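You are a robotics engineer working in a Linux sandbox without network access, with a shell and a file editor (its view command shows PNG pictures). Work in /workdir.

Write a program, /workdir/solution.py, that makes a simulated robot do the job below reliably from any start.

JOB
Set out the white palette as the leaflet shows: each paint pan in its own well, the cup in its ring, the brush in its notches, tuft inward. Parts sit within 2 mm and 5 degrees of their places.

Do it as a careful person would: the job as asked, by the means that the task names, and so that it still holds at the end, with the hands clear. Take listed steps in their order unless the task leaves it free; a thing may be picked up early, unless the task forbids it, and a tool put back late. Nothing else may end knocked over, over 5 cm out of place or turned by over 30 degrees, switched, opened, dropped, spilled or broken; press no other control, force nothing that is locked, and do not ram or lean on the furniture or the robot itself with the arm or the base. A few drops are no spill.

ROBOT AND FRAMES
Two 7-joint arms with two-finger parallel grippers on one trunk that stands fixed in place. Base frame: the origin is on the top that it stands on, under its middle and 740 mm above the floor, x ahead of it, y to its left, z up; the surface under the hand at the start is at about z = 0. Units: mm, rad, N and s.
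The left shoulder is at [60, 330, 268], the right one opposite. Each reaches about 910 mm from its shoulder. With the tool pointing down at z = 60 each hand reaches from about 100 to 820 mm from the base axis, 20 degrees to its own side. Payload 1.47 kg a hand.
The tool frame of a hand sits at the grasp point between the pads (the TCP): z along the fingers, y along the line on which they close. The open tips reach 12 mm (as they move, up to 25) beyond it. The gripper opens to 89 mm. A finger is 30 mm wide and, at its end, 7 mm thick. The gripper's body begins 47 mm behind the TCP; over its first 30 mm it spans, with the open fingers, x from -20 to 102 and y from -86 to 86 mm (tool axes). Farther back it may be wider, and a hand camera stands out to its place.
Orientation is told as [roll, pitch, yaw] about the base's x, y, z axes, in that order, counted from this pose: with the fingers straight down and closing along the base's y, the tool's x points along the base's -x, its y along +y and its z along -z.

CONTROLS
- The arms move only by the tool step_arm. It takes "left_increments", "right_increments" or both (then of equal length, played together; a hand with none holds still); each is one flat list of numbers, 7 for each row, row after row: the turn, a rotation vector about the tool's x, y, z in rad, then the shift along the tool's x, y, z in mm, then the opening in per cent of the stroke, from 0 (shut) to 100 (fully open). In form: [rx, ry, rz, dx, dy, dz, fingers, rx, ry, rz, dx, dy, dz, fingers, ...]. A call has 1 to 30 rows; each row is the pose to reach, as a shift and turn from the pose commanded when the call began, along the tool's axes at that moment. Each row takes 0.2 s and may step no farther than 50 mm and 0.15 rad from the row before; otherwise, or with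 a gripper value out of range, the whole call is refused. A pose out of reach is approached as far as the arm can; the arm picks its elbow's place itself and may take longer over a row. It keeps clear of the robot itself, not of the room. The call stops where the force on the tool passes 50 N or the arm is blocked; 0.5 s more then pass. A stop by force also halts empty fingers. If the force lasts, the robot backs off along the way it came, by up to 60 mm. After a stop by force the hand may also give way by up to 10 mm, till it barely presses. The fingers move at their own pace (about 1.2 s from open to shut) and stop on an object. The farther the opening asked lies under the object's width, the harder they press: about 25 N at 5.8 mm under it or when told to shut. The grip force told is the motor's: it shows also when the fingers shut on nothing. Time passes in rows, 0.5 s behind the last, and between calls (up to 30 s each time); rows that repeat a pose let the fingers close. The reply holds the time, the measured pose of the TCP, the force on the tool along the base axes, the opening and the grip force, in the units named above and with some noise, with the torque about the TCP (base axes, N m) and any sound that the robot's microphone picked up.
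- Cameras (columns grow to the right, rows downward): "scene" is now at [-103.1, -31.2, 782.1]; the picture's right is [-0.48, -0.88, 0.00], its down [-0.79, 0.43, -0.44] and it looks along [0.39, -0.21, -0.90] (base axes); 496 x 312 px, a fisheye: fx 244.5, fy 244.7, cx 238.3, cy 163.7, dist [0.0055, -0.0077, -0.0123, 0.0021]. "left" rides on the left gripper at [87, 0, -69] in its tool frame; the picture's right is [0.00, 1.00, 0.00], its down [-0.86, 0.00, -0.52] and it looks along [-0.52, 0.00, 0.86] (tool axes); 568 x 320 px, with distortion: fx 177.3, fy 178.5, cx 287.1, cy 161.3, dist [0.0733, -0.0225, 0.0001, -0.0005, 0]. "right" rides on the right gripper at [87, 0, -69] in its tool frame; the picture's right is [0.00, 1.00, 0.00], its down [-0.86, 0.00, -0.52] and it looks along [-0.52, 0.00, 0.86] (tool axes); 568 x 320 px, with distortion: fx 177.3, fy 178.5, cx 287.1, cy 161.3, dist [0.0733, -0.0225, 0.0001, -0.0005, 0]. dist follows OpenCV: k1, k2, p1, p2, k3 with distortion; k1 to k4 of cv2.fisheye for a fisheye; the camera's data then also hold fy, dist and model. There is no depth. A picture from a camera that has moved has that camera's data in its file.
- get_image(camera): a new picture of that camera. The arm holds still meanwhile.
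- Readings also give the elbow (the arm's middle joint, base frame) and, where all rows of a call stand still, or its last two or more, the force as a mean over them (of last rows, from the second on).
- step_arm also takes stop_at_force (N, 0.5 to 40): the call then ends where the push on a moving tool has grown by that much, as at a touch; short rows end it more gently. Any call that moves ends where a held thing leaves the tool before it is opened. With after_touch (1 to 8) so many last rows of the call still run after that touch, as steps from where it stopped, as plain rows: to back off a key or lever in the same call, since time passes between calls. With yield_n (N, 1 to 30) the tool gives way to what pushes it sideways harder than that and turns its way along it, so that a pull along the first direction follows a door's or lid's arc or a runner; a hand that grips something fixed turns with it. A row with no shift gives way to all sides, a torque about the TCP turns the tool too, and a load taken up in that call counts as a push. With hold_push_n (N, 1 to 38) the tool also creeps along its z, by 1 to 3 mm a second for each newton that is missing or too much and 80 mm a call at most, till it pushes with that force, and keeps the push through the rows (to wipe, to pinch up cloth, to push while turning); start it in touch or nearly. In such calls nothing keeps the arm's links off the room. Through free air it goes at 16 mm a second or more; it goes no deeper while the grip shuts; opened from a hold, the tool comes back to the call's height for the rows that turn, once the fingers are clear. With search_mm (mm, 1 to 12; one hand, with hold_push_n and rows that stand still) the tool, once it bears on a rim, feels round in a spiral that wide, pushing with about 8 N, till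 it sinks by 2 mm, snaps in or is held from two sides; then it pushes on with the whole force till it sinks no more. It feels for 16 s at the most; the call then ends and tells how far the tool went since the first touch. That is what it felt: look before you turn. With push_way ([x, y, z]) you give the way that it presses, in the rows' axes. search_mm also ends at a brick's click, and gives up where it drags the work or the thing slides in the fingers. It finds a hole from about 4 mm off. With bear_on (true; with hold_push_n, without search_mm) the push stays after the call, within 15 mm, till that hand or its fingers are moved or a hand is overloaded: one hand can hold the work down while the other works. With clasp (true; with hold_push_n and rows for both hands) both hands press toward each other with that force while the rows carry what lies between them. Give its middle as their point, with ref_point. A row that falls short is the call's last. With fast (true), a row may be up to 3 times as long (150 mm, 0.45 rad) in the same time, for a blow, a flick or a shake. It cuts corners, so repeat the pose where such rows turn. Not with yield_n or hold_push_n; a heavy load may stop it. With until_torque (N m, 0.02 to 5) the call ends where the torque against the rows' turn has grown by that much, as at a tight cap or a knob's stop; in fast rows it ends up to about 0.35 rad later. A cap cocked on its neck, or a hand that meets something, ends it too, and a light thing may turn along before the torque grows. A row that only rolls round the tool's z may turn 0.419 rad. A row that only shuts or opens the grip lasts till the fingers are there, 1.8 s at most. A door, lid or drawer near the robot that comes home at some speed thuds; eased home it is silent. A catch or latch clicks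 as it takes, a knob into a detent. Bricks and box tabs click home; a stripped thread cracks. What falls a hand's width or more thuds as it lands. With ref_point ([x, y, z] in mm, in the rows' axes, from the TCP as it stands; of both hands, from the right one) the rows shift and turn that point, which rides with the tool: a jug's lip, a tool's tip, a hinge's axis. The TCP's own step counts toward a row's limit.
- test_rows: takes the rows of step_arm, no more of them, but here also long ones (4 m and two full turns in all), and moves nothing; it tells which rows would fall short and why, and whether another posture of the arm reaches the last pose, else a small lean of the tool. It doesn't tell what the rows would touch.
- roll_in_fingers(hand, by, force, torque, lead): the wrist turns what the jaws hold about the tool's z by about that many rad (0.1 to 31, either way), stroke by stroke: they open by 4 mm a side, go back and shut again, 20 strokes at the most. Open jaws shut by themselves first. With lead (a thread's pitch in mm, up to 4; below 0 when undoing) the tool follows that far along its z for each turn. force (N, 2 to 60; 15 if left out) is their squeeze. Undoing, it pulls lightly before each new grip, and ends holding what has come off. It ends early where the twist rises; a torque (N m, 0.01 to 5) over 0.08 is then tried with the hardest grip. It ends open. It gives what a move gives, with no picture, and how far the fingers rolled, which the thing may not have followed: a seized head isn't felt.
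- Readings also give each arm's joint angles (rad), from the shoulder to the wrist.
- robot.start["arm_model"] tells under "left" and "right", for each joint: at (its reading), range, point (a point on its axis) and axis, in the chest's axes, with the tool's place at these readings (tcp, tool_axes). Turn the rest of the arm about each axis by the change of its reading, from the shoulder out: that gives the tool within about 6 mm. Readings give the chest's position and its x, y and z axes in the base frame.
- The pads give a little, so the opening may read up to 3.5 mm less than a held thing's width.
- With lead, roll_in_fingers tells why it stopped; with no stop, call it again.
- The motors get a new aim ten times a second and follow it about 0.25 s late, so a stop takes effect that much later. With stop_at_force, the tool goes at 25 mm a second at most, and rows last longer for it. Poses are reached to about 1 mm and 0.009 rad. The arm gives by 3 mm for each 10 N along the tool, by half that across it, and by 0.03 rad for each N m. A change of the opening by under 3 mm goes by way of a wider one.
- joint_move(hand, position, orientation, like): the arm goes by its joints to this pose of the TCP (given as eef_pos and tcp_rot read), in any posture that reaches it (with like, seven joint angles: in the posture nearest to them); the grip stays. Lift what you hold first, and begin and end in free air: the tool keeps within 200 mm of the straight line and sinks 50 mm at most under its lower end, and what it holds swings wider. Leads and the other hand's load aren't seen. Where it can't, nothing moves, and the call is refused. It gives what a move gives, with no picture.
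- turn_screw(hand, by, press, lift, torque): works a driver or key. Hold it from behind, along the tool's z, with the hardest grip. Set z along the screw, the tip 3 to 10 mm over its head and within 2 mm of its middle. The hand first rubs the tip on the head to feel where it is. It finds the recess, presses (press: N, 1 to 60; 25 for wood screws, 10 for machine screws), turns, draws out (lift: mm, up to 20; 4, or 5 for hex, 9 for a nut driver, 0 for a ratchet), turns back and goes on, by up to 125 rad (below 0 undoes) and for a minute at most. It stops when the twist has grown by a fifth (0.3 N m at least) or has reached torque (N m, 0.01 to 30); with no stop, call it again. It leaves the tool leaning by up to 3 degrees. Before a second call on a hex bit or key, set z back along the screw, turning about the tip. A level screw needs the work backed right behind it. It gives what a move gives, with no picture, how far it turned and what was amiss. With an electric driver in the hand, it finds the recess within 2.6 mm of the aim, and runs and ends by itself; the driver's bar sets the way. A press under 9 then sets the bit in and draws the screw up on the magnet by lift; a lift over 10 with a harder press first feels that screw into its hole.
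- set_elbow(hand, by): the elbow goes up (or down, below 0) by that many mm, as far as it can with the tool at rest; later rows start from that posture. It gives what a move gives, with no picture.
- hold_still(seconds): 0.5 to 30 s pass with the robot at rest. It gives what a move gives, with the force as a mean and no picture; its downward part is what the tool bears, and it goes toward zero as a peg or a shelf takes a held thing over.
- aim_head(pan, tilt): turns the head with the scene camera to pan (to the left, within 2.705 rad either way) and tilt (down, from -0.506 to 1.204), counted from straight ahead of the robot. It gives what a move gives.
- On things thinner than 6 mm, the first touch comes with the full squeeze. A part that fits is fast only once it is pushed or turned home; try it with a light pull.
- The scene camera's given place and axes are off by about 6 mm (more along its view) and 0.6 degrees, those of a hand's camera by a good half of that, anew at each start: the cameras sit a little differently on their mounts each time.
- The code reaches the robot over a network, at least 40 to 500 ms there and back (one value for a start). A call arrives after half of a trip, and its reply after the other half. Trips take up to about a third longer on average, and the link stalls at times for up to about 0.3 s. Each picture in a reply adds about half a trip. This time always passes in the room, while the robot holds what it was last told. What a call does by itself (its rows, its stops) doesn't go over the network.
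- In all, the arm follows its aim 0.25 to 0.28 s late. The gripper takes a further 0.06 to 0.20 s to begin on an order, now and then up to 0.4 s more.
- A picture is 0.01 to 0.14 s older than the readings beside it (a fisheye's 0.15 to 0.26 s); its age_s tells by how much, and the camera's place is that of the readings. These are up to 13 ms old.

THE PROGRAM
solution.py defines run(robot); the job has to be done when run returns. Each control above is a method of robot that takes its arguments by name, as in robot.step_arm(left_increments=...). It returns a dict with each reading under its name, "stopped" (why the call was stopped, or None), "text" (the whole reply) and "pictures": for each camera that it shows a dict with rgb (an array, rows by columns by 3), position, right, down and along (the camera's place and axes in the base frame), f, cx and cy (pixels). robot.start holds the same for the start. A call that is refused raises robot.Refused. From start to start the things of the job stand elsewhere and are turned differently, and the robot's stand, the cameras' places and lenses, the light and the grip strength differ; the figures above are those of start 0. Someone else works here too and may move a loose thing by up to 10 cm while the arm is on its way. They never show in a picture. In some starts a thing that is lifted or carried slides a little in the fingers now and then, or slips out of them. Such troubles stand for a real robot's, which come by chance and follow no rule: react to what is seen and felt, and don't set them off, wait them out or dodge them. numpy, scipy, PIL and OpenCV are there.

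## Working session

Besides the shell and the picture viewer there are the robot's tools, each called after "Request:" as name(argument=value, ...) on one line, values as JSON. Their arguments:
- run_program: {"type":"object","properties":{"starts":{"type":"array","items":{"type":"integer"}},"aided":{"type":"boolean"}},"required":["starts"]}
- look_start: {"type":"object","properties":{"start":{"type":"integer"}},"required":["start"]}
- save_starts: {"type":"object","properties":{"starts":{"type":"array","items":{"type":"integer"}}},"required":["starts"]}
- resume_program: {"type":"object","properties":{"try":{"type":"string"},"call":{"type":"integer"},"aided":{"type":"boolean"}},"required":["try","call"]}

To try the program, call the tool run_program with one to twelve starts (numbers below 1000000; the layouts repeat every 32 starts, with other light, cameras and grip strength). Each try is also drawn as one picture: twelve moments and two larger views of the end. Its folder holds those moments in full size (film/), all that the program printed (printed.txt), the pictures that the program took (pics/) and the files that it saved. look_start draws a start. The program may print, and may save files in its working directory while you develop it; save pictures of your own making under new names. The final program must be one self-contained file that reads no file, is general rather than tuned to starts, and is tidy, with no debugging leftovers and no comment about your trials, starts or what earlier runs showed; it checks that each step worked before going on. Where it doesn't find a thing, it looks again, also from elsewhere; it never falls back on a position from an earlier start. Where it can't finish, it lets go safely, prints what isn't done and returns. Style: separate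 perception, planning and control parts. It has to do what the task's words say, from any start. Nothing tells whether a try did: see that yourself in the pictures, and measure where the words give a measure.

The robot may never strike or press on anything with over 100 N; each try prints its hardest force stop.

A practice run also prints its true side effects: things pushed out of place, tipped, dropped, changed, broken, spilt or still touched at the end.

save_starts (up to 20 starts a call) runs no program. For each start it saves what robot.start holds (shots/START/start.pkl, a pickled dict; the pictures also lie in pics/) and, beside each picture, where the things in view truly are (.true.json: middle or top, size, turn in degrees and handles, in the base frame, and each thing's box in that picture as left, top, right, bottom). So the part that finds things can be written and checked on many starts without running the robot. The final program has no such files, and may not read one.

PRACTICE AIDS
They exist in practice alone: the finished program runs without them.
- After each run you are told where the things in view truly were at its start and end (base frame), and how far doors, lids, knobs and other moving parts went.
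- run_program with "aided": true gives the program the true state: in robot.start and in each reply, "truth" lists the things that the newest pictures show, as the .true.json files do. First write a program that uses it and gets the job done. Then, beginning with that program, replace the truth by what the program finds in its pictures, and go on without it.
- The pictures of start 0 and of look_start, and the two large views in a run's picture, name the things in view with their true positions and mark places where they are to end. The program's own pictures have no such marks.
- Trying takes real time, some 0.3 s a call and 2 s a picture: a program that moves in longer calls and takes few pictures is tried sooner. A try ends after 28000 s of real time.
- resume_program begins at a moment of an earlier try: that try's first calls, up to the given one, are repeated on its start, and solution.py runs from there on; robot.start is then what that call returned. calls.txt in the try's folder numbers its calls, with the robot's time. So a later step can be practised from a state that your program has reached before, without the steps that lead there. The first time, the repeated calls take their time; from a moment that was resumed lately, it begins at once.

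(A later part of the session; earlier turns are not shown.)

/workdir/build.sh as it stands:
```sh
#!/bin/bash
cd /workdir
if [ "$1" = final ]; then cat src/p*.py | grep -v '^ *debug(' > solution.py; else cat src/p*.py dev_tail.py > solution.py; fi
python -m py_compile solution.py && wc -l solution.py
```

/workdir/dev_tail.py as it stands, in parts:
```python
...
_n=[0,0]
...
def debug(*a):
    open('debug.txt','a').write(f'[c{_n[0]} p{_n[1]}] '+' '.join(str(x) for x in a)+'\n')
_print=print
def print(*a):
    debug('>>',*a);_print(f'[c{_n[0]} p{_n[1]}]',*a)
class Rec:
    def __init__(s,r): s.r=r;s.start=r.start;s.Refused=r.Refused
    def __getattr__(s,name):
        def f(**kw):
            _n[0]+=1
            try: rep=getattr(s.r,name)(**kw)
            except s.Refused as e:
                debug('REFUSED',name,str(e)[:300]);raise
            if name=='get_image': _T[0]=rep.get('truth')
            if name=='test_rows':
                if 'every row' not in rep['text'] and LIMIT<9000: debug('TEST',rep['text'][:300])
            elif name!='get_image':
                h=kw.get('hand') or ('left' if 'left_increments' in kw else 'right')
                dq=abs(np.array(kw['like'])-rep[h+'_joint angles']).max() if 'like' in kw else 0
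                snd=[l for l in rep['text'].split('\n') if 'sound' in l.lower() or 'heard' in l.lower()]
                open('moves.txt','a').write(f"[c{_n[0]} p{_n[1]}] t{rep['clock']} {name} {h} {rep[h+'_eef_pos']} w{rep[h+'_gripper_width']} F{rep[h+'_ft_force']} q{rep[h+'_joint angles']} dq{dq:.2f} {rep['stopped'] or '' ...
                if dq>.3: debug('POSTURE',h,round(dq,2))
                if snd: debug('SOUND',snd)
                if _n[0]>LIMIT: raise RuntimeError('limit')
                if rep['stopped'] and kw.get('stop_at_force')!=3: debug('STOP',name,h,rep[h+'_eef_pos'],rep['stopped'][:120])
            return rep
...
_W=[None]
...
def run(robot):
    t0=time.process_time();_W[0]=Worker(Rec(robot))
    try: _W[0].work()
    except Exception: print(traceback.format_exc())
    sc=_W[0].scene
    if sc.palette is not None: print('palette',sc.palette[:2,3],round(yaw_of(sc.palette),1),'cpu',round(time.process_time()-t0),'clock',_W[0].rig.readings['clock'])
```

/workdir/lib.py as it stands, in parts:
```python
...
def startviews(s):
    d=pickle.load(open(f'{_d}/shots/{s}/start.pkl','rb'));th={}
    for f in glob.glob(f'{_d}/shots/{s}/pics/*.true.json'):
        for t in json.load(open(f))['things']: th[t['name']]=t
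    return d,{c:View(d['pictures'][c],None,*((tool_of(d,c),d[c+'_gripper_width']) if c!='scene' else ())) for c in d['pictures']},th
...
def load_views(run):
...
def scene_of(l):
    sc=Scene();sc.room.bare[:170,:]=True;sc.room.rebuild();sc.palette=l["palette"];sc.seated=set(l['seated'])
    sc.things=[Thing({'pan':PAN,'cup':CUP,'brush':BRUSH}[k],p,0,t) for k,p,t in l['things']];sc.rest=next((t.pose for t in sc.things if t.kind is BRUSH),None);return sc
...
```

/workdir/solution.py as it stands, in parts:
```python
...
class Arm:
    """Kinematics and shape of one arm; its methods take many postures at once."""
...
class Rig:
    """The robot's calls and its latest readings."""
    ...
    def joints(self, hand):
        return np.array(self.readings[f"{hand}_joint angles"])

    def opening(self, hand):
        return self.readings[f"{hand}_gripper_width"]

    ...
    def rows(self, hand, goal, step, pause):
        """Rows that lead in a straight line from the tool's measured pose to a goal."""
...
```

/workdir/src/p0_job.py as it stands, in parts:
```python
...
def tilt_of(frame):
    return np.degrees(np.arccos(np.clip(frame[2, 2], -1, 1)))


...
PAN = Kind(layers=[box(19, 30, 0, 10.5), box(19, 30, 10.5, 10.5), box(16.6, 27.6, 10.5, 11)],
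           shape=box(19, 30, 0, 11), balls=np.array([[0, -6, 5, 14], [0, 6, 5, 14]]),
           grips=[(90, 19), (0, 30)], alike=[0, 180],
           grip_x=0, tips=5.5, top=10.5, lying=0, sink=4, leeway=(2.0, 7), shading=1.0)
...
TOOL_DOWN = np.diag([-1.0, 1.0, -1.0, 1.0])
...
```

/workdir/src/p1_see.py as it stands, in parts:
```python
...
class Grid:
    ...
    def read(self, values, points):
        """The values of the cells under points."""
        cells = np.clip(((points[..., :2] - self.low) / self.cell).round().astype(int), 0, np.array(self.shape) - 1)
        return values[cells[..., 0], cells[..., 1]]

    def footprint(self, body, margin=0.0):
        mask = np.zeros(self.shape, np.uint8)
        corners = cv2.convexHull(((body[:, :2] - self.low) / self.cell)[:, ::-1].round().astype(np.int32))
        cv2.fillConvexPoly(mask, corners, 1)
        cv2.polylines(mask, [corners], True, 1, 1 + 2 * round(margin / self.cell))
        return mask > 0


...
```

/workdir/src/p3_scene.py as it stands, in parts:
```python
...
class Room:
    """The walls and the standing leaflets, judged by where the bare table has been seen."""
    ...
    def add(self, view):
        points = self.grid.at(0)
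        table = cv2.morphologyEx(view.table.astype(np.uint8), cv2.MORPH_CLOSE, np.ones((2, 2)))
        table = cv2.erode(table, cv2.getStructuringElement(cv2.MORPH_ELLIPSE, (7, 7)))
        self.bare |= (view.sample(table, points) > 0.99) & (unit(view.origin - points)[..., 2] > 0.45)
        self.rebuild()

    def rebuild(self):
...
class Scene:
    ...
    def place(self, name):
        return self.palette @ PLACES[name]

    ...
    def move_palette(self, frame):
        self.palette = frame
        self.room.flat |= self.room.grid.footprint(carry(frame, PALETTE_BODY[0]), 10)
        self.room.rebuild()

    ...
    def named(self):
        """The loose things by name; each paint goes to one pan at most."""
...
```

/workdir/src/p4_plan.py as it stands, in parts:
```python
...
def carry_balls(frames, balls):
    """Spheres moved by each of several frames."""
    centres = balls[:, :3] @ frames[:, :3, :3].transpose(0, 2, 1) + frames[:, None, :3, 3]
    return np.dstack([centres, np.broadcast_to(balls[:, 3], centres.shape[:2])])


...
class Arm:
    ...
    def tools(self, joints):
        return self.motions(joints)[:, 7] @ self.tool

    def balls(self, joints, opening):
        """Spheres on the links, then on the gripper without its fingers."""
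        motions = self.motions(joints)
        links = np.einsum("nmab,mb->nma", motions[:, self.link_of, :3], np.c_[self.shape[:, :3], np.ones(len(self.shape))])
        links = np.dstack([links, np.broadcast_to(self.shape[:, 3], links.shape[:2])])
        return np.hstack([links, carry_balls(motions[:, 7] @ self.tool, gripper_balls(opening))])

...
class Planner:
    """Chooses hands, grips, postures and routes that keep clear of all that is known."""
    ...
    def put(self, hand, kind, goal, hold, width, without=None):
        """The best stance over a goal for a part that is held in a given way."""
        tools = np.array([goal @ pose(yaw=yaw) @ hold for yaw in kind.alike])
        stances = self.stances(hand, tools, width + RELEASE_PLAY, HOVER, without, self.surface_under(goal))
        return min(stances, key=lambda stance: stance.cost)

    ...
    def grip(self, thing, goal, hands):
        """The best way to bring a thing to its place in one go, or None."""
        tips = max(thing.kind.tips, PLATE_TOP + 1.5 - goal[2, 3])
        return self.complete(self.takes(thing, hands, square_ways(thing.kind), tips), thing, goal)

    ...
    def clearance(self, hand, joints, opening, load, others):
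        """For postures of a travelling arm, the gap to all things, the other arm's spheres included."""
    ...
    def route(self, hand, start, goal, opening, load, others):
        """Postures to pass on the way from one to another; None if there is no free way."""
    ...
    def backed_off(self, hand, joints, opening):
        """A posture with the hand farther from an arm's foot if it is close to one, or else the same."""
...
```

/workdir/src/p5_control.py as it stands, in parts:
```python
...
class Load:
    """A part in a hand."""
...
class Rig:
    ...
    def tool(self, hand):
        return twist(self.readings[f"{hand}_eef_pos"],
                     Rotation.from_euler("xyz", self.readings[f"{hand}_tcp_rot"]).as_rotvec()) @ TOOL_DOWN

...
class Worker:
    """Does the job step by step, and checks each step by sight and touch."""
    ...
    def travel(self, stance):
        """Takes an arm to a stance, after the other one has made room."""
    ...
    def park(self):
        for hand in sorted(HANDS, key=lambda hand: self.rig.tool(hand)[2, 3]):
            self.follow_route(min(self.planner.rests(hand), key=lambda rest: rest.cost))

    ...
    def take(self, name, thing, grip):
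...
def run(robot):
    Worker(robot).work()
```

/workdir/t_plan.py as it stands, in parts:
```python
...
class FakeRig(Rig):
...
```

Request:
run_program(starts=[2,7,8,9,10,15], aided=true)

```text
start 2: the program ran to its end; ended at 400 s after 344 calls; force stops 0; side effects: wp yellow is still touched; picture: runs/014_start2/film.png
truly, at the start (base frame, mm): watercolour palette middle [181.0, 549.0, 15.0], turned 79.0 degrees; yellow paint pan middle [355.0, 580.0, 6.0], turned 118.0 degrees; orange paint pan middle [338.0, 812.0, 6.0], turned 82.0 degrees; red paint pan middle [115.0, 217.0, 6.0], turned -69.0 degrees; pink paint pan middle [260.0, 858.0, 6.0], turned 38.0 degrees; purple paint pan middle [199.0, 146.0, 6.0], turned 56.0 degrees; blue paint pan middle [250.0, 354.0, 6.0], turned 24.0 degrees; teal paint pan middle [338.0, 64.0, 6.0], turned 77.0 degrees; green paint pan middle [305.0, 329.0, 6.0], turned -88.0 degrees; beige paint pan middle [473.0, 743.0, 6.0], turned -90.0 degrees; brown paint pan middle [379.0, 413.0, 6.0], turned 115.0 degrees; grey paint pan middle [377.0, 652.0, 6.0], turned -120.0 degrees; black paint pan middle [311.0, 147.0, 6.0], turned -74.0 degrees; small water cup middle [227.0, 747.0, 17.0], turned 149.0 degrees; watercolour brush middle [416.0, 248.0, 15.0], turned 4.0 degrees; easel mast middle [360.0, 20.0, 6.0], turned 0.0 degrees
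truly, at the end (base frame, mm): watercolour palette middle [181.0, 549.0, 15.0], turned 79.0 degrees; yellow paint pan middle [354.0, 579.0, 90.0], turned 119.0 degrees; orange paint pan middle [338.0, 812.0, 6.0], turned 82.0 degrees; red paint pan middle [115.0, 217.0, 6.0], turned -69.0 degrees; pink paint pan middle [260.0, 858.0, 6.0], turned 38.0 degrees; purple paint pan middle [199.0, 146.0, 6.0], turned 56.0 degrees; blue paint pan middle [250.0, 354.0, 6.0], turned 24.0 degrees; teal paint pan middle [338.0, 64.0, 6.0], turned 77.0 degrees; green paint pan middle [305.0, 329.0, 6.0], turned -88.0 degrees; beige paint pan middle [473.0, 743.0, 6.0], turned -90.0 degrees; brown paint pan middle [379.0, 413.0, 6.0], turned 115.0 degrees; grey paint pan middle [377.0, 652.0, 6.0], turned -120.0 degrees; black paint pan middle [311.0, 147.0, 6.0], turned -74.0 degrees; small water cup middle [227.0, 747.0, 17.0], turned 149.0 degrees; watercolour brush middle [416.0, 248.0, 15.0], turned 4.0 degrees; palette leaflet middle [570.0, 488.0, 133.0], turned -96.0 degrees
ound no way there; nothing moved
[c316 p20] black: joint_move was refused: it found no way there; nothing moved
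[c317 p20] black: joint_move was refused: it found no way there; nothing moved
[c318 p20] black: joint_move was refused: it found no way there; nothing moved
[c319 p20] cup: joint_move was refused: it found no way there; nothing moved
[c320 p20] cup: joint_move was refused: it found no way there; nothing moved
[c321 p20] cup: joint_move was refused: it found no way there; nothing moved
[c322 p20] cup: joint_move was refused: it found no way there; nothing moved
[c323 p20] cup: joint_move was refused: it found no way there; nothing moved
[c324 p20] cup: joint_move was refused: it found no way there; nothing moved
[c325 p20] cup: joint_move was refused: it found no way there; nothing moved
[c326 p20] cup: joint_move was refused: it found no way there; nothing moved
[c327 p20] cup: joint_move was refused: it found no way there; nothing moved
[c328 p20] cup: joint_move was refused: it found no way there; nothing moved
[c329 p20] brush: joint_move was refused: it found no way there; nothing moved
[c330 p20] brush: joint_move was refused: it found no way there; nothing moved
[c331 p20] brush: joint_move was refused: it found no way there; nothing moved
[c332 p20] brush: joint_move was refused: it found no way there; nothing moved
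[c333 p20] brush: joint_move was refused: it found no way there; nothing moved
[c334 p20] brush: joint_move was refused: it found no way there; nothing moved
[c335 p20] brush: joint_move was refused: it found no way there; nothing moved
[c336 p20] brush: joint_move was refused: it found no way there; nothing moved
[c337 p20] brush: joint_move was refused: it found no way there; nothing moved
[c338 p20] brush: joint_move was refused: it found no way there; nothing moved
[c339 p20] inspection: joint_move was refused: it found no way there; nothing moved
[c340 p20] inspection: joint_move was refused: it found no way there; nothing moved
[c341 p20] inspection: joint_move was refused: it found no way there; nothing moved
[c342 p20] parking: joint_move was refused: it found no way there; nothing moved
[c343 p20] parking: joint_move was refused: it found no way there; nothing moved
[c344 p20] parking: joint_move was refused: it found no way there; nothing moved
[c344 p20] Not in place: yellow, orange, red, pink, purple, blue, teal, green, beige, brown, grey, black, cup, brush
[c344 p20] palette [180.8 548.9] 79.3 cpu 203 clock 116.7

start 7: the program ran to its end; ended at 1442 s after 676 calls; force stops 0; side effects: none; picture: runs/014_start7/film.png
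truly, at the start (base frame, mm): watercolour palette middle [140.0, 116.0, 15.0], turned -89.0 degrees; yellow paint pan middle [174.0, 418.0, 6.0], turned -93.0 degrees; orange paint pan middle [283.0, 98.0, 6.0], turned 42.0 degrees; red paint pan middle [218.0, -182.0, 6.0], turned -94.0 degrees; pink paint pan middle [337.0, 251.0, 6.0], turned 70.0 degrees; purple paint pan middle [346.0, -170.0, 6.0], turned 89.0 degrees; blue paint pan middle [124.0, -62.0, 6.0], turned 37.0 degrees; teal paint pan middle [107.0, -193.0, 6.0], turned 114.0 degrees; green paint pan middle [268.0, -27.0, 6.0], turned -107.0 degrees; beige paint pan middle [402.0, 297.0, 6.0], turned -177.0 degrees; brown paint pan middle [287.0, 392.0, 6.0], turned -138.0 degrees; grey paint pan middle [367.0, 58.0, 6.0], turned 140.0 degrees; black paint pan middle [218.0, -241.0, 6.0], turned -68.0 degrees; small water cup middle [237.0, 523.0, 17.0], turned 104.0 degrees; watercolour brush middle [354.0, -52.0, 15.0], turned -35.0 degrees; palette leaflet middle [541.0, 130.0, 133.0], turned -87.0 degrees
truly, at the end (base frame, mm): watercolour palette middle [140.0, 116.0, 15.0], turned -89.0 degrees; yellow paint pan middle [139.0, 228.0, 18.0], turned -90.0 degrees; orange paint pan middle [139.0, 194.0, 18.0], turned -90.0 degrees; red paint pan middle [139.0, 161.0, 18.0], turned -89.0 degrees; pink paint pan middle [140.0, 129.0, 18.0], turned 91.0 degrees; purple paint pan middle [141.0, 96.0, 18.0], turned -89.0 degrees; blue paint pan middle [141.0, 62.0, 18.0], turned -89.0 degrees; teal paint pan middle [88.0, 227.0, 18.0], turned -89.0 degrees; green paint pan middle [89.0, 193.0, 18.0], turned 91.0 degrees; beige paint pan middle [89.0, 161.0, 18.0], turned 91.0 degrees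; brown paint pan middle [90.0, 129.0, 18.0], turned 91.0 degrees; grey paint pan middle [90.0, 95.0, 18.0], turned -89.0 degrees; black paint pan middle [91.0, 62.0, 18.0], turned -89.0 degrees; small water cup middle [115.0, 13.0, 33.0], turned 136.0 degrees; watercolour brush middle [191.0, 159.0, 28.0], turned -180.0 degrees; easel mast middle [360.0, -380.0, 6.0], turned 0.0 degrees
[c225 p43] teal: its place is out of reach
[c233 p44] teal: it cannot be reached where it seems to be
[c249 p46] teal: its place cannot be reached with this grip
[c255 p47] teal: it cannot be reached where it seems to be
[c258 p48] teal: it cannot be reached where it seems to be
[c260 p49] teal: it cannot be reached where it seems to be
[c262 p50] teal: it cannot be reached where it seems to be
[c264 p51] teal: it cannot be reached where it seems to be
[c266 p52] teal: it cannot be reached where it seems to be
[c268 p53] teal: it cannot be reached where it seems to be
[c326 p57] beige: no free way was found
[c327 p57] beige: no free way was found
[c328 p57] beige: no free way was found
[c329 p57] beige: no free way was found
[c330 p57] beige: no free way was found
[c331 p57] beige: no free way was found
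[c332 p57] beige: no free way was found
[c333 p57] beige: no free way was found
[c334 p57] beige: no free way was found
[c335 p57] beige: no free way was found
[c561 p90] teal: the palette could not be seen from two sides
[c581 p91] beige: joint_move was refused: it found no way there; nothing moved
[c598 p93] beige: joint_move was refused: it found no way there; nothing moved
[c615 p95] beige: joint_move was refused: it found no way there; nothing moved
[c676 p105] The palette is set out.
[c676 p105] palette [139.1 115.7] -89.7 cpu 404 clock 1442.0

start 8: the program ran to its end; ended at 619 s after 373 calls; force stops 0; side effects: none; picture: runs/014_start8/film.png
truly, at the start (base frame, mm): watercolour palette middle [237.0, 487.0, 15.0], turned -177.0 degrees; yellow paint pan middle [48.0, 664.0, 6.0], turned 70.0 degrees; orange paint pan middle [417.0, 474.0, 6.0], turned 173.0 degrees; red paint pan middle [273.0, 210.0, 6.0], turned 154.0 degrees; pink paint pan middle [123.0, 654.0, 6.0], turned -67.0 degrees; purple paint pan middle [319.0, 264.0, 6.0], turned -20.0 degrees; blue paint pan middle [179.0, 224.0, 6.0], turned -80.0 degrees; teal paint pan middle [228.0, 354.0, 6.0], turned -158.0 degrees; green paint pan middle [181.0, 314.0, 6.0], turned -95.0 degrees; beige paint pan middle [33.0, 770.0, 6.0], turned 5.0 degrees; brown paint pan middle [200.0, 815.0, 6.0], turned -165.0 degrees; grey paint pan middle [389.0, 639.0, 6.0], turned 35.0 degrees; black paint pan middle [228.0, 153.0, 6.0], turned -123.0 degrees; small water cup middle [346.0, 782.0, 17.0], turned -145.0 degrees; watercolour brush middle [391.0, 288.0, 15.0], turned -9.0 degrees; easel mast middle [360.0, 20.0, 6.0], turned 0.0 degrees
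truly, at the end (base frame, mm): watercolour palette middle [237.0, 487.0, 15.0], turned -177.0 degrees; yellow paint pan middle [348.0, 493.0, 18.0], turned 3.0 degrees; orange paint pan middle [315.0, 491.0, 18.0], turned 3.0 degrees; red paint pan middle [283.0, 489.0, 18.0], turned 3.0 degrees; pink paint pan middle [250.0, 488.0, 18.0], turned 3.0 degrees; purple paint pan middle [216.0, 486.0, 18.0], turned 3.0 degrees; blue paint pan middle [183.0, 484.0, 18.0], turned 3.0 degrees; teal paint pan middle [345.0, 543.0, 18.0], turned -177.0 degrees; green paint pan middle [312.0, 541.0, 18.0], turned 3.0 degrees; beige paint pan middle [279.0, 540.0, 18.0], turned 3.0 degrees; brown paint pan middle [246.0, 538.0, 18.0], turned 3.0 degrees; grey paint pan middle [214.0, 536.0, 18.0], turned 3.0 degrees; black paint pan middle [181.0, 534.0, 18.0], turned 3.0 degrees; small water cup middle [133.0, 508.0, 33.0], turned 129.0 degrees; watercolour brush middle [281.0, 437.0, 28.0], turned 93.0 degrees; easel leaflet middle [549.0, -350.0, 133.0], turned -90.0 degrees
[c187 p38] teal: joint_move was refused: it found no way there; nothing moved
[c373 p69] The palette is set out.
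[c373 p69] palette [236.7 487.6] -176.9 cpu 83 clock 619.4

start 9: the program ran to its end; ended at 1122 s after 688 calls; force stops 0; side effects: none; picture: runs/014_start9/film.png
truly, at the start (base frame, mm): watercolour palette middle [278.0, 82.0, 15.0], turned -93.0 degrees; yellow paint pan middle [124.0, 18.0, 6.0], turned -158.0 degrees; orange paint pan middle [213.0, 370.0, 6.0], turned -99.0 degrees; red paint pan middle [149.0, -256.0, 6.0], turned -173.0 degrees; pink paint pan middle [280.0, 286.0, 6.0], turned 50.0 degrees; purple paint pan middle [234.0, -286.0, 6.0], turned -162.0 degrees; blue paint pan middle [139.0, 119.0, 6.0], turned -152.0 degrees; teal paint pan middle [164.0, -94.0, 6.0], turned 75.0 degrees; green paint pan middle [288.0, -118.0, 6.0], turned -110.0 degrees; beige paint pan middle [227.0, 448.0, 6.0], turned -69.0 degrees; brown paint pan middle [108.0, 184.0, 6.0], turned -59.0 degrees; grey paint pan middle [163.0, 225.0, 6.0], turned 168.0 degrees; black paint pan middle [336.0, -176.0, 6.0], turned -58.0 degrees; small water cup middle [370.0, 290.0, 17.0], turned 177.0 degrees; watercolour brush middle [411.0, -103.0, 15.0], turned -5.0 degrees; brush rest middle [409.0, -118.0, 9.0], turned -95.0 degrees
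truly, at the end (base frame, mm): watercolour palette middle [278.0, 82.0, 15.0], turned -93.0 degrees; yellow paint pan middle [283.0, 195.0, 18.0], turned -93.0 degrees; orange paint pan middle [282.0, 161.0, 18.0], turned 87.0 degrees; red paint pan middle [280.0, 129.0, 18.0], turned -93.0 degrees; pink paint pan middle [278.0, 95.0, 18.0], turned 87.0 degrees; purple paint pan middle [277.0, 63.0, 18.0], turned 87.0 degrees; blue paint pan middle [276.0, 29.0, 18.0], turned 87.0 degrees; teal paint pan middle [234.0, 197.0, 18.0], turned -93.0 degrees; green paint pan middle [233.0, 163.0, 18.0], turned 87.0 degrees; beige paint pan middle [231.0, 130.0, 18.0], turned 87.0 degrees; brown paint pan middle [184.0, 137.0, 6.0], turned 18.0 degrees; grey paint pan middle [228.0, 65.0, 18.0], turned -93.0 degrees; black paint pan middle [225.0, 32.0, 18.0], turned 87.0 degrees; small water cup middle [246.0, -19.0, 33.0], turned 24.0 degrees; watercolour brush middle [333.0, 123.0, 28.0], turned 177.0 degrees; easel mast middle [360.0, -380.0, 6.0], turned 0.0 degrees
[c220 p40] blue: it left the fingers
[c265 p50] teal: the fingers did not close on it
[c329 p57] green: it left the fingers
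[c448 p70] brown: it does not go into its place
[c449 p70] brown: it left the fingers
[c498 p86] brown: it was not found
[c676 p122] brown: it was not found
[c688 p125] Not in place: brown
[c688 p125] palette [278.9  82.3] -93.1 cpu 145 clock 1121.5

start 10: the program ran to its end; ended at 1196 s after 655 calls; force stops 0; side effects: none; picture: runs/014_start10/film.png
truly, at the start (base frame, mm): watercolour palette middle [254.0, 55.0, 15.0], turned -91.0 degrees; yellow paint pan middle [197.0, 234.0, 6.0], turned -83.0 degrees; orange paint pan middle [207.0, 290.0, 6.0], turned 37.0 degrees; red paint pan middle [227.0, -121.0, 6.0], turned 73.0 degrees; blue paint pan middle [38.0, -138.0, 6.0], turned 3.0 degrees; teal paint pan middle [292.0, -383.0, 6.0], turned 57.0 degrees; green paint pan middle [95.0, -52.0, 6.0], turned -111.0 degrees; beige paint pan middle [90.0, 189.0, 6.0], turned -119.0 degrees; brown paint pan middle [54.0, 120.0, 6.0], turned 29.0 degrees; black paint pan middle [236.0, -338.0, 6.0], turned -113.0 degrees; small water cup middle [310.0, 259.0, 17.0], turned 151.0 degrees; watercolour brush middle [312.0, -212.0, 15.0], turned 15.0 degrees; palette leaflet middle [480.0, 55.0, 133.0], turned -86.0 degrees; brush rest middle [316.0, -226.0, 9.0], turned -75.0 degrees; easel mast middle [310.0, -430.0, 6.0], turned 0.0 degrees; easel leg middle [304.0, -485.0, 6.0], turned 3.0 degrees
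truly, at the end (base frame, mm): watercolour palette middle [254.0, 55.0, 15.0], turned -91.0 degrees; yellow paint pan middle [257.0, 167.0, 18.0], turned 89.0 degrees; orange paint pan middle [256.0, 134.0, 18.0], turned 89.0 degrees; red paint pan middle [254.0, 101.0, 18.0], turned 89.0 degrees; pink paint pan middle [254.0, 68.0, 18.0], turned 89.0 degrees; purple paint pan middle [253.0, 35.0, 18.0], turned 89.0 degrees; blue paint pan middle [253.0, 3.0, 18.0], turned 89.0 degrees; teal paint pan middle [207.0, 168.0, 18.0], turned -91.0 degrees; green paint pan middle [206.0, 135.0, 18.0], turned 89.0 degrees; beige paint pan middle [90.0, 189.0, 6.0], turned -119.0 degrees; brown paint pan middle [204.0, 70.0, 18.0], turned 88.0 degrees; grey paint pan middle [203.0, 36.0, 18.0], turned 89.0 degrees; black paint pan middle [203.0, 4.0, 18.0], turned -91.0 degrees; small water cup middle [224.0, -48.0, 33.0], turned -119.0 degrees; watercolour brush middle [307.0, 96.0, 28.0], turned 178.0 degrees; easel mast middle [310.0, -430.0, 6.0], turned 0.0 degrees
[c168 p38] blue: it left the fingers
[c239 p49] beige: it is no longer there
[c252 p51] beige: it is no longer there
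[c267 p53] beige: it is no longer there
[c282 p55] beige: it is no longer there
[c297 p57] beige: it is no longer there
[c312 p59] beige: it is no longer there
[c327 p61] beige: it is no longer there
[c342 p63] beige: it is no longer there
[c357 p65] beige: it is no longer there
[c367 p67] beige: it is no longer there
[c515 p89] beige: it is no longer there
[c528 p91] beige: it is no longer there
[c543 p93] beige: it is no longer there
[c558 p95] beige: it is no longer there
[c573 p97] beige: it is no longer there
[c586 p99] beige: it is no longer there
[c601 p101] beige: it is no longer there
[c616 p103] beige: it is no longer there
[c631 p105] beige: it is no longer there
[c644 p107] beige: it is no longer there
[c655 p110] Not in place: beige
[c655 p110] palette [253.8  54.3] -91.4 cpu 145 clock 1195.8

start 15: the program ran to its end; ended at 952 s after 510 calls; force stops 0; side effects: none; picture: runs/014_start15/film.png
truly, at the start (base frame, mm): watercolour palette middle [294.0, 25.0, 15.0], turned -89.0 degrees; yellow paint pan middle [123.0, 51.0, 6.0], turned -126.0 degrees; orange paint pan middle [383.0, 376.0, 6.0], turned -26.0 degrees; red paint pan middle [112.0, -159.0, 6.0], turned 159.0 degrees; pink paint pan middle [283.0, 242.0, 6.0], turned 172.0 degrees; purple paint pan middle [357.0, -170.0, 6.0], turned -92.0 degrees; blue paint pan middle [110.0, -70.0, 6.0], turned 138.0 degrees; teal paint pan middle [176.0, 2.0, 6.0], turned 176.0 degrees; green paint pan middle [307.0, -160.0, 6.0], turned -106.0 degrees; beige paint pan middle [125.0, 204.0, 6.0], turned 39.0 degrees; brown paint pan middle [157.0, 301.0, 6.0], turned -28.0 degrees; grey paint pan middle [141.0, 119.0, 6.0], turned 27.0 degrees; black paint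 pan middle [262.0, -206.0, 6.0], turned -110.0 degrees; small water cup middle [502.0, 285.0, 17.0], turned -76.0 degrees; watercolour brush middle [414.0, -264.0, 15.0], turned 1.0 degrees; brush rest middle [413.0, -279.0, 9.0], turned -89.0 degrees
truly, at the end (base frame, mm): watercolour palette middle [294.0, 25.0, 15.0], turned -89.0 degrees; yellow paint pan middle [292.0, 138.0, 18.0], turned -89.0 degrees; orange paint pan middle [292.0, 104.0, 18.0], turned -89.0 degrees; red paint pan middle [294.0, 71.0, 18.0], turned 91.0 degrees; pink paint pan middle [294.0, 38.0, 18.0], turned -89.0 degrees; purple paint pan middle [294.0, 6.0, 18.0], turned 91.0 degrees; blue paint pan middle [294.0, -28.0, 18.0], turned 91.0 degrees; teal paint pan middle [242.0, 136.0, 18.0], turned 91.0 degrees; green paint pan middle [242.0, 104.0, 18.0], turned -89.0 degrees; beige paint pan middle [244.0, 70.0, 18.0], turned 91.0 degrees; brown paint pan middle [243.0, 37.0, 18.0], turned -89.0 degrees; grey paint pan middle [245.0, 4.0, 18.0], turned 91.0 degrees; black paint pan middle [244.0, -28.0, 18.0], turned -89.0 degrees; small water cup middle [268.0, -77.0, 33.0], turned 136.0 degrees; watercolour brush middle [346.0, 68.0, 28.0], turned -179.0 degrees; brush rest middle [415.0, -279.0, 9.0], turned -89.0 degrees
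[c60 p23] yellow: it is no longer there
[c65 p25] yellow: it is no longer there
[c141 p37] pink: it left the fingers
[c188 p45] purple: the fingers did not close on it
[c277 p56] teal: the hand met something
[c420 p76] black: it left the fingers
[c510 p92] The palette is set out.
[c510 p92] palette [294.1  24.6] -88.8 cpu 109 clock 951.9
```

```bash
cd /workdir; python - <<'E'
s=open('dev_tail.py').read()
s=s.replace("""debug('>>',*a);_print(f'[c{_n[0]} p{_n[1]}]',*a)""","""debug('>>',*a)
    t=' '.join(str(x) for x in a)
    if ': ' in t and not t.startswith(('Not in','Traceback')): _S[t[:48]]=_S.get(t[:48],0)+1
    else: _print(f'[c{_n[0]} p{_n[1]}]',*a)""").replace("_print=print","_print=print;_S={}").replace("    sc=_W[0].scene\n","    sc=_W[0].scene;_print('; '.join(k+(f' x{n}' if n>1 else '') for k,n in _S.items()))\n")
s=s.replace("debug('REFUSED',name,str(e)[:300])","debug('REFUSED',name,str(e)[:30],np.array(kw.get('position',0)),np.round(kw.get('like',0),2).tolist())")
open('dev_tail.py','w').write(s)
E
tail -8 runs/014_start2/moves.txt | cut -c1-160; grep -A4 TAKE runs/014_start2/debug.txt | head; echo; grep "^\[c\(32[0-6]\|5[789][0-9]\) " runs/014_start7/moves.txt | sed -n '1,7p;14,18p' | cut -c1-160;  python rep.py 014_start7 | cut -c1-150 | grep -v "| [-0-9.,>]* FIT([-0-9.,]*)$" | grep -v "cannot be reached wh\|no free" | head -30
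```

```text
[c45 p18] t82.1 joint_move left [161.8, 582.6, 171.9] w88.9 F[0.3, -0.5, -0.3] q[-1.15, -0.682, -0.003, 2.801, -0.058, 0.993, 0.974] dq0.01  
[c47 p19] t101.4 step_arm left [161.7, 582.6, 171.9] w33.2 F[0.6, 0.4, 1.0] q[-1.15, -0.682, -0.005, 2.801, -0.058, 0.993, 0.972] dq0.00  
[c48 p19] t104.1 joint_move left [351.4, 578.4, 89.2] w33.2 F[0.8, -0.7, -1.4] q[-0.972, -0.031, -0.07, 2.918, -0.848, -0.412, 0.335] dq0.08  
[c51 p20] t109.0 step_arm left [352.1, 578.2, 45.9] w33.2 F[0.3, 0.0, 0.0] q[-0.89, 0.188, -0.054, 2.934, -0.48, -0.597, 0.031] dq0.00  
[c52 p20] t110.7 step_arm left [351.5, 578.4, 34.2] w33.2 F[-0.8, 0.3, 0.4] q[-0.864, 0.255, -0.059, 2.927, -0.419, -0.653, -0.005] dq0.00  
[c53 p20] t112.7 step_arm left [351.6, 578.5, 34.3] w19.2 F[-0.6, 0.7, 0.0] q[-0.864, 0.255, -0.059, 2.927, -0.419, -0.653, -0.005] dq0.00  
[c54 p20] t114.4 step_arm left [351.2, 577.1, 88.9] w19.2 F[-0.4, -0.1, -0.3] q[-0.949, -0.038, -0.072, 2.937, -0.777, -0.415, 0.293] dq0.00  
[c55 p20] t116.7 joint_move left [351.2, 577.8, 118.8] w19.2 F[0.2, -0.1, -1.0] q[-0.984, -0.131, -0.129, 2.806, -1.421, -0.323, 0.887] dq0.06  
[c46 p19] TAKE yellow [354.6 580.8   0. ] 118 left w 19 lean 35 cost 3.3 0.8 things 14
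[c56 p20] REFUSED joint_move it found no way there; nothing moved
[c56 p20] >> yellow: joint_move was refused: it found no way there; nothing moved
[c57 p20] REFUSED joint_move it found no way there; nothing moved
[c57 p20] >> yellow: joint_move was refused: it found no way there; nothing moved

[c320 p56] t747.5 step_arm right [88.5, 196.2, 50.7] w29.9 F[-1.0, 1.1, -0.1] q[0.726, 0.511, 0.771, 2.169, -0.724, 0.482, -2.69] dq0.00  
[c321 p56] t748.5 step_arm right [87.4, 195.4, 50.5] w29.9 F[-0.2, -0.6, 0.2] q[0.719, 0.513, 0.778, 2.175, -0.723, 0.476, -2.698] dq0.00  
[c322 p56] t751.2 step_arm right [89.0, 195.5, 43.9] w29.9 F[0.5, 0.2, 0.1] q[0.731, 0.527, 0.757, 2.171, -0.744, 0.466, -2.684] dq0.00 stopped in row 10 (right
[c323 p56] t752.6 step_arm right [88.9, 194.7, 44.2] w36.1 F[0.5, 0.5, -0.3] q[0.73, 0.524, 0.759, 2.175, -0.744, 0.463, -2.684] dq0.00  
[c324 p56] t754.5 step_arm right [88.1, 193.4, 97.2] w36.1 F[-0.1, -0.2, -0.6] q[0.595, 0.41, 0.927, 2.185, -0.583, 0.559, -2.794] dq0.00  
[c326 p57] t758.3 step_arm right [88.2, 193.7, 98.1] w43.7 F[0.9, -1.0, 0.2] q[0.593, 0.41, 0.93, 2.183, -0.579, 0.56, -2.796] dq0.00  
[c570 p90] t1262.2 joint_move right [400.6, 297.8, 85.0] w44.0 F[-1.1, -1.0, 0.0] q[1.065, 1.134, 0.026, 0.693, -0.024, 1.316, -2.122] dq0.03  
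[c579 p91] t1276.0 joint_move right [208.1, -57.4, 116.4] w30.2 F[0.5, 0.3, 0.2] q[1.082, -0.368, -0.01, 2.758, -0.003, 0.754, -2.112] dq0.01  
[c580 p91] t1277.7 joint_move right [182.9, 41.5, 96.1] w30.2 F[-0.4, 0.5, -0.9] q[0.937, 0.014, 0.379, 2.431, -0.216, 0.789, -2.515] dq0.06  
[c582 p91] t1280.1 joint_move right [299.5, 60.4, 86.1] w30.2 F[-1.3, -0.2, 0.3] q[0.974, 0.18, 0.049, 2.269, -0.021, 0.696, -2.107] dq0.05  
[c584 p92] t1283.2 step_arm right [300.0, 59.4, 38.4] w30.2 F[-0.5, 0.1, 0.0] q[0.963, 0.288, 0.054, 2.295, -0.028, 0.559, -2.098] dq0.00  
[c585 p92] t1285.2 step_arm right [299.8, 59.4, 30.7] w30.2 F[-0.4, 0.1, 0.0] q[0.962, 0.307, 0.056, 2.295, -0.031, 0.538, -2.096] dq0.00 stopped in row 7 (righ
== 014_start7
c55 p22 survey ['left', 'right'] [138.9 115.8] -89.63000274445017   14 []
c210 p41 teal [105, -192, 0] r w19 l55
c225 p43 TEST right hand would fall short: row 3 (row 3: the arm would meet the robot's body; short by 19.0 mm and 0.0 rad; no clear postur
c225 p43 >> teal: its place is out of reach
c237 p45 teal [300, 180, 0] r w30 l25
c249 p46 >> teal: its place cannot be reached with this grip
c268 p53 green [268, -27, 0] r w30 l12 | 0.7,-0.1,3.7>1.1,-0.1,3.6 | 0.6,-0.5,4.1>0.9,-0.5,3.9 |(1.6, 0) 0.4,0.2,4.>1.4,0.2,4. |(-1.6, 0) 0.4,0.2,4.>1
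c325 p57 beige [400, 296, 0] r w30 l0
c326 p57 beige [400, 296, 0] r w30 l0
c327 p57 beige [400, 296, 0] r w30 l0
c328 p57 beige [400, 296, 0] r w30 l0
c329 p57 beige [400, 296, 0] r w30 l0
c330 p57 beige [400, 296, 0] r w30 l0
c331 p57 beige [400, 296, 0] r w30 l0
c332 p57 beige [400, 296, 0] r w30 l0
c333 p57 beige [400, 296, 0] r w30 l0
c334 p57 beige [400, 296, 0] r w30 l0
c401 p66 cup [236, 523, 0] l w40 l0 | -0.5,-0.7,4.8>0.5,-0.3,4.4 | -0.5,-0.8,4.8>0.3,0.2,3.8 |(1.6, 0) 0.4,-0.1,0.5 FIT(-0.7,,-1.2,,0.)
c441 p70 brush [353, -52, 15] r w9 l0 | 0.5,0.5,5.>-0.3,-1.1,-0.1 FIT(1.3,,-0.8,,0.) bru(2.1,,-0.9,,0.4)
c471 p76 brush [190, 157, 28] r w9 l0 | 0.4,0.1,0.1 FIT(0.8,,-0.7,,0.) yel(-0.1,,-0.1,,0.5) ora(0.2,,-0.3,,-0.1) red(0.5,,-0.5,,-0.8) pin(0.,,,-0.7,,-
c508 p85 teal [303, 180, 0] r w30 l25 | 0.5,0.5,4.3>1.3,0.8,4.1 | 0.1,0.7,4.1>0.9,1.1,4.1 |(1.6, 0) -0.3,-0.7,3.6>-1.3,-1.2,0.3 FIT(-0.3,,-0.4,,0. UNC
c561 p90 >> teal: the palette could not be seen from two sides
c561 p90 beige [400, 298, 0] r w30 l0
c581 p91 REFUSED joint_move it found no way there; nothing moved
c581 p91 >> beige: joint_move was refused: it found no way there; nothing moved
c587 p92 beige [300, 60, 0] r w19 l12
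c598 p93 REFUSED joint_move it found no way there; nothing moved
c598 p93 >> beige: joint_move was refused: it found no way there; nothing moved
c604 p94 beige [300, 140, 0] r w19 l0
```

```bash
cd /workdir; cat >> lib.py <<'E'
def replay(run,n):
    """Scene, planner and readings as they were at view n of a run."""
    L=load_views(run);l=L[n];sc=scene_of(l);sc.room=Room()
    for m in L[:n+1]:
        if m is L[0] or m['cam']=='scene' or True: sc.room.add(m['v'])
    sc.move_palette(l['palette'])
    for t in sc.things: sc.room.flat|=sc.room.grid.footprint(t.body,10)
    sc.room.rebuild()
    d=pickle.load(open(f'{_d}/shots/{int(run.split("start")[1])%32}/start.pkl','rb'))
    return L,sc,Planner(d,sc)
E
cat > t22.py <<'E'
from lib import *
L,sc,P=replay('014_start2',19);a=P.arms['left']
q=np.array([-0.949,-0.038,-0.072,2.937,-0.777,-0.415,0.293])
th=sc.named()['yellow'];g=P.grip(th,sc.place('yellow'),['left']);print(g.take.joints,g.put.joints,g.put.tool[:3,3],a.range.T)
sc.things.remove(th);o=P.arms['right'].balls(np.array([L[19]['last']['right_joint angles']]),89)
held=carry_balls(inv(g.hold)[None],PAN.balls)[0]
goal=P.backed_off('left',g.put.joints,19);way=P.route('left',q,goal,19,held,o)
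ps=[q]
for j in way:
    n=int(np.ceil(max(abs(j-ps[-1])/[.8,.8,.8,.8,1.5,1.5,3.2])+1e-6));ps+=list(np.linspace(ps[-1],j,n+1)[1:])
for p0,p in zip(ps,ps[1:]):
    Q=np.linspace(p0,p,9);T=a.tools(Q);print(p,T[-1,:3,3].round(),round(tilt_of(T[-1]@TOOL_DOWN)),'minz',T[:,2,3].min().round(),'clr',P.clearance('left',Q,19,held,o).round())
E
python t22.py
```

```text
[-1.05 -0.03  0.    2.92 -0.86 -0.42  0.33] [-0.35 -0.49  0.    2.91 -0.31  1.27  2.78] [163.8  438.12 101.11] [[-3.05 -2.02 -3.05 -0.05 -3.05 -1.66 -3.05]
 [ 3.05  2.06  3.05  3.16  3.05  3.11  3.05]]
[-1.04 -0.13 -0.07  2.82 -1.38 -0.33  0.84] [351. 577. 119.] 35 minz 89.0 clr [26. 30. 35. 39. 43. 46. 50. 53. 56.]
[-0.7  -0.31 -0.04  2.87 -0.84  0.47  1.81] [286. 573.  92.] 24 minz 92.0 clr [56. 50. 46. 42. 38. 35. 32. 29. 27.]
[-0.35 -0.49  0.    2.91 -0.31  1.27  2.78] [164. 438. 101.] 35 minz 88.0 clr [27. 26. 25. 24. 24. 26. 28. 32. 38.]
```

```bash
cd /workdir; cat > exp3.py <<'E'
def run(robot):
    d=pickle.load(open('/workdir/shots/2/start.pkl','rb')) if 'arm_model' not in robot.start else robot.start
    rig=Rig(robot);a=Arm('left',d);h='left';rig.fingers[h]=0
    q0=rig.joints(h);T0=rig.tool(h);q1=np.array([-0.35,-0.49,0,2.91,-0.31,1.27,2.78])
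    def go(q,T=None,like=True):
        T=a.tools(q[None])[0] if T is None else T
        o=Rotation.from_matrix((T@TOOL_DOWN)[:3,:3]).as_euler('xyz')
        try:
            r=robot.joint_move(hand=h,position=T[:3,3].tolist(),orientation=o.tolist(),**({'like':q.tolist()} if like else {}));rig.readings=r;return 'ok '+str(np.round(rig.joints(h),2).tolist())
        except robot.Refused as e: return 'REF '+str(e)[:60]
    for f in(.1,.2,.3,.4,.5,.6,.8,1):
        q=q0+f*(q1-q0);T=a.tools(q[None])[0]
        t=robot.test_rows(**rig.rows(h,T,20,0))['text'][:200]
        r=go(q);_print(f,np.round(q,2).tolist(),T[:3,3].round(),r,'|',t)
        if r[0]=='o': _print('   back',go(q0,T0))
E
./build.sh; cat exp3.py >> solution.py
```

```text
1944 solution.py
```

Request:
resume_program(try="014_start2", call=55, aided=true)

```text
start 2: the program ran to its end; ended at 154 s after 24 calls; force stops 0; side effects: none; picture: runs/015_start2/film.png
truly, at the start (base frame, mm): watercolour palette middle [181.0, 549.0, 15.0], turned 79.0 degrees; yellow paint pan middle [355.0, 580.0, 6.0], turned 118.0 degrees; orange paint pan middle [338.0, 812.0, 6.0], turned 82.0 degrees; red paint pan middle [115.0, 217.0, 6.0], turned -69.0 degrees; pink paint pan middle [260.0, 858.0, 6.0], turned 38.0 degrees; purple paint pan middle [199.0, 146.0, 6.0], turned 56.0 degrees; blue paint pan middle [250.0, 354.0, 6.0], turned 24.0 degrees; teal paint pan middle [338.0, 64.0, 6.0], turned 77.0 degrees; green paint pan middle [305.0, 329.0, 6.0], turned -88.0 degrees; beige paint pan middle [473.0, 743.0, 6.0], turned -90.0 degrees; brown paint pan middle [379.0, 413.0, 6.0], turned 115.0 degrees; grey paint pan middle [377.0, 652.0, 6.0], turned -120.0 degrees; black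 paint pan middle [311.0, 147.0, 6.0], turned -74.0 degrees; small water cup middle [227.0, 747.0, 17.0], turned 149.0 degrees; watercolour brush middle [416.0, 248.0, 15.0], turned 4.0 degrees; easel mast middle [360.0, 20.0, 6.0], turned 0.0 degrees
truly, at the end (base frame, mm): watercolour palette middle [181.0, 549.0, 15.0], turned 79.0 degrees; yellow paint pan middle [372.0, 586.0, 6.0], turned -176.0 degrees; orange paint pan middle [338.0, 812.0, 6.0], turned 82.0 degrees; red paint pan middle [115.0, 217.0, 6.0], turned -69.0 degrees; pink paint pan middle [260.0, 858.0, 6.0], turned 38.0 degrees; purple paint pan middle [199.0, 146.0, 6.0], turned 56.0 degrees; blue paint pan middle [250.0, 354.0, 6.0], turned 24.0 degrees; teal paint pan middle [338.0, 64.0, 6.0], turned 77.0 degrees; green paint pan middle [305.0, 329.0, 6.0], turned -88.0 degrees; beige paint pan middle [473.0, 743.0, 6.0], turned -90.0 degrees; brown paint pan middle [379.0, 413.0, 6.0], turned 115.0 degrees; grey paint pan middle [377.0, 652.0, 6.0], turned -120.0 degrees; black paint pan middle [311.0, 147.0, 6.0], turned -74.0 degrees; small water cup middle [227.0, 747.0, 17.0], turned 149.0 degrees; watercolour brush middle [416.0, 248.0, 15.0], turned 4.0 degrees; palette leaflet middle [570.0, 488.0, 133.0], turned -96.0 degrees
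0.1 [-0.92, -0.17, -0.12, 2.82, -1.31, -0.16, 1.08] [346. 589. 113.] ok [-0.92, -0.17, -0.11, 2.83, -1.26, -0.16, 1.03] | every row is in reach
   back ok [-0.92, -0.13, -0.19, 2.81, -1.4, -0.31, 0.87]
0.2 [-0.86, -0.2, -0.1, 2.83, -1.2, -0.0, 1.27] [337. 594. 107.] ok [-0.83, -0.2, -0.13, 2.83, -1.16, 0.0, 1.23] | every row is in reach
   back ok [-0.93, -0.13, -0.18, 2.81, -1.41, -0.32, 0.88]
0.3 [-0.79, -0.24, -0.09, 2.84, -1.09, 0.15, 1.45] [324. 594. 102.] ok [-0.8, -0.24, -0.08, 2.84, -1.06, 0.15, 1.44] | every row is in reach
   back ok [-0.92, -0.13, -0.2, 2.8, -1.45, -0.31, 0.92]
0.4 [-0.73, -0.27, -0.08, 2.85, -0.98, 0.31, 1.64] [308. 588.  98.] ok [-0.75, -0.27, -0.05, 2.85, -0.96, 0.32, 1.64] | every row is in reach
   back ok [-0.93, -0.14, -0.18, 2.81, -1.41, -0.31, 0.87]
0.5 [-0.67, -0.31, -0.06, 2.86, -0.87, 0.47, 1.83] [289. 576.  95.] ok [-0.67, -0.31, -0.06, 2.86, -0.86, 0.47, 1.84] | every row is in reach
   back ok [-0.91, -0.13, -0.2, 2.81, -1.4, -0.31, 0.87]
0.6 [-0.6, -0.35, -0.05, 2.87, -0.75, 0.63, 2.02] [268. 558.  92.] ok [-0.61, -0.35, -0.05, 2.87, -0.76, 0.63, 2.03] | every row is in reach
   back ok [-0.94, -0.13, -0.17, 2.81, -1.41, -0.32, 0.87]
0.8 [-0.48, -0.42, -0.03, 2.89, -0.53, 0.95, 2.4] [219. 506.  91.] ok [-0.49, -0.42, -0.0, 2.89, -0.53, 0.94, 2.4] | every row is in reach
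   back ok [-0.92, -0.13, -0.2, 2.81, -1.42, -0.31, 0.88]
1 [-0.35, -0.49, 0.0, 2.91, -0.31, 1.27, 2.78] [166. 438. 102.] ok [-0.37, -0.49, 0.02, 2.91, -0.3, 1.27, 2.77] | every row is in reach
   back ok [-0.93, -0.13, -0.18, 2.81, -1.4, -0.31, 0.87]
```

```bash
cd /workdir; cat > t22.py <<'E'
from t_plan import *
L,sc,P=replay('014_start2',19);a=P.arms['left']
W=Worker.__new__(Worker);R=W.rig=FakeRig(startviews(2)[0]);R.arms=P.arms;W.scene=sc;W.planner=P
R.q={'left':np.array([-0.949,-0.038,-0.072,2.937,-0.777,-0.415,0.293]),'right':np.array(L[19]['last']['right_joint angles'])};R.w['left']=19
th=sc.named()['yellow'];g=P.grip(th,sc.place('yellow'),['left']);sc.things.remove(th)
R.loads['left']=Load('y',th,19,inv(g.hold))
def swing(h,t,q): print(h,t[:3,3].round(),round(tilt_of(t@TOOL_DOWN)),np.round(q,2).tolist());R.q[h]=q;return True
R.swing=swing
W.travel(P.put('left',PAN,sc.place('yellow'),g.hold,19));print()
R.q['left']=np.array([-0.984,-0.131,-0.129,2.806,-1.421,-0.323,0.887]);W.park()
E
python t22.py; sed -n '54,58p' runs/014_start2/calls.txt; grep -c . runs/014_start2/calls.txt; grep "REFUSED" runs/014_start2/debug.txt | cut -d' ' -f3- | sort | uniq -c
```

```text
left [351. 577. 119.] 35 [-1.04, -0.13, -0.07, 2.82, -1.38, -0.33, 0.84]
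left [286. 573.  92.] 24 [-0.7, -0.31, -0.04, 2.87, -0.84, 0.47, 1.81]
left [164. 438. 101.] 35 [-0.35, -0.49, 0.0, 2.91, -0.31, 1.27, 2.78]

left [418. 613. 263.] 36 [-0.49, -0.36, -0.06, 2.48, -0.71, 0.62, 0.44]
left [360. 330. 370.] 0 [0.0, -0.59, 0.0, 2.16, 0.0, 1.57, -0.0]
right [ 360. -330.  370.] 0 [0.0, -0.59, 0.0, 2.16, 0.0, 1.57, -0.0]
54 114.4 s step_arm
55 116.7 s joint_move
55
    289 REFUSED joint_move it found no way there; nothing moved
```

```bash
cd /workdir; python - <<'E'
s=open('exp3.py').read();s=s[:s.index('    for f in(')]
s+='''    _print(q0,T0[:3,3],rig.opening(h))
    for q in([-0.7,-0.31,-0.04,2.87,-0.84,0.47,1.81],[-0.49,-0.36,-0.06,2.48,-0.71,0.62,0.44]):
        r=go(np.array(q));_print(q,r)
        if r[0]=='o': return
    for f in(.4,.3,.2,.15):
        q=q0+f*(q1-q0);r=go(q);_print(f,r)
        if r[0]=='o': return
    _print('nolike',go(np.array([-0.49,-0.36,-0.06,2.48,-0.71,0.62,0.44]),like=False))
'''
open('exp3.py','w').write(s)
E
./build.sh; cat exp3.py >> solution.py
```

```text
1944 solution.py
```

Request:
resume_program(try="014_start2", call=55, aided=true)

```text
start 2: the program ran to its end; ended at 120 s after 3 calls; force stops 0; side effects: wp yellow is still touched; picture: runs/016_start2/film.png
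truly, at the start (base frame, mm): watercolour palette middle [181.0, 549.0, 15.0], turned 79.0 degrees; yellow paint pan middle [355.0, 580.0, 6.0], turned 118.0 degrees; orange paint pan middle [338.0, 812.0, 6.0], turned 82.0 degrees; red paint pan middle [115.0, 217.0, 6.0], turned -69.0 degrees; pink paint pan middle [260.0, 858.0, 6.0], turned 38.0 degrees; purple paint pan middle [199.0, 146.0, 6.0], turned 56.0 degrees; blue paint pan middle [250.0, 354.0, 6.0], turned 24.0 degrees; teal paint pan middle [338.0, 64.0, 6.0], turned 77.0 degrees; green paint pan middle [305.0, 329.0, 6.0], turned -88.0 degrees; beige paint pan middle [473.0, 743.0, 6.0], turned -90.0 degrees; brown paint pan middle [379.0, 413.0, 6.0], turned 115.0 degrees; grey paint pan middle [377.0, 652.0, 6.0], turned -120.0 degrees; black paint pan middle [311.0, 147.0, 6.0], turned -74.0 degrees; small water cup middle [227.0, 747.0, 17.0], turned 149.0 degrees; watercolour brush middle [416.0, 248.0, 15.0], turned 4.0 degrees; easel mast middle [360.0, 20.0, 6.0], turned 0.0 degrees
truly, at the end (base frame, mm): watercolour palette middle [181.0, 549.0, 15.0], turned 79.0 degrees; yellow paint pan middle [311.0, 586.0, 70.0], turned 177.0 degrees; orange paint pan middle [338.0, 812.0, 6.0], turned 82.0 degrees; red paint pan middle [115.0, 217.0, 6.0], turned -69.0 degrees; pink paint pan middle [260.0, 858.0, 6.0], turned 38.0 degrees; purple paint pan middle [199.0, 146.0, 6.0], turned 56.0 degrees; blue paint pan middle [250.0, 354.0, 6.0], turned 24.0 degrees; teal paint pan middle [338.0, 64.0, 6.0], turned 77.0 degrees; green paint pan middle [305.0, 329.0, 6.0], turned -88.0 degrees; beige paint pan middle [473.0, 743.0, 6.0], turned -90.0 degrees; brown paint pan middle [379.0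, 413.0, 6.0], turned 115.0 degrees; grey paint pan middle [377.0, 652.0, 6.0], turned -120.0 degrees; black paint pan middle [311.0, 147.0, 6.0], turned -74.0 degrees; small water cup middle [227.0, 747.0, 17.0], turned 149.0 degrees; watercolour brush middle [416.0, 248.0, 15.0], turned 4.0 degrees; palette leaflet middle [570.0, 488.0, 133.0], turned -96.0 degrees
[-1.  -0.1 -0.1  2.8 -1.4 -0.3  0.9] [351.  577.7 118.6] 19.5
[-0.7, -0.31, -0.04, 2.87, -0.84, 0.47, 1.81] REF it found no way there; nothing moved
[-0.49, -0.36, -0.06, 2.48, -0.71, 0.62, 0.44] REF it found no way there; nothing moved
0.4 ok [-0.73, -0.27, -0.08, 2.84, -0.97, 0.32, 1.64]
```

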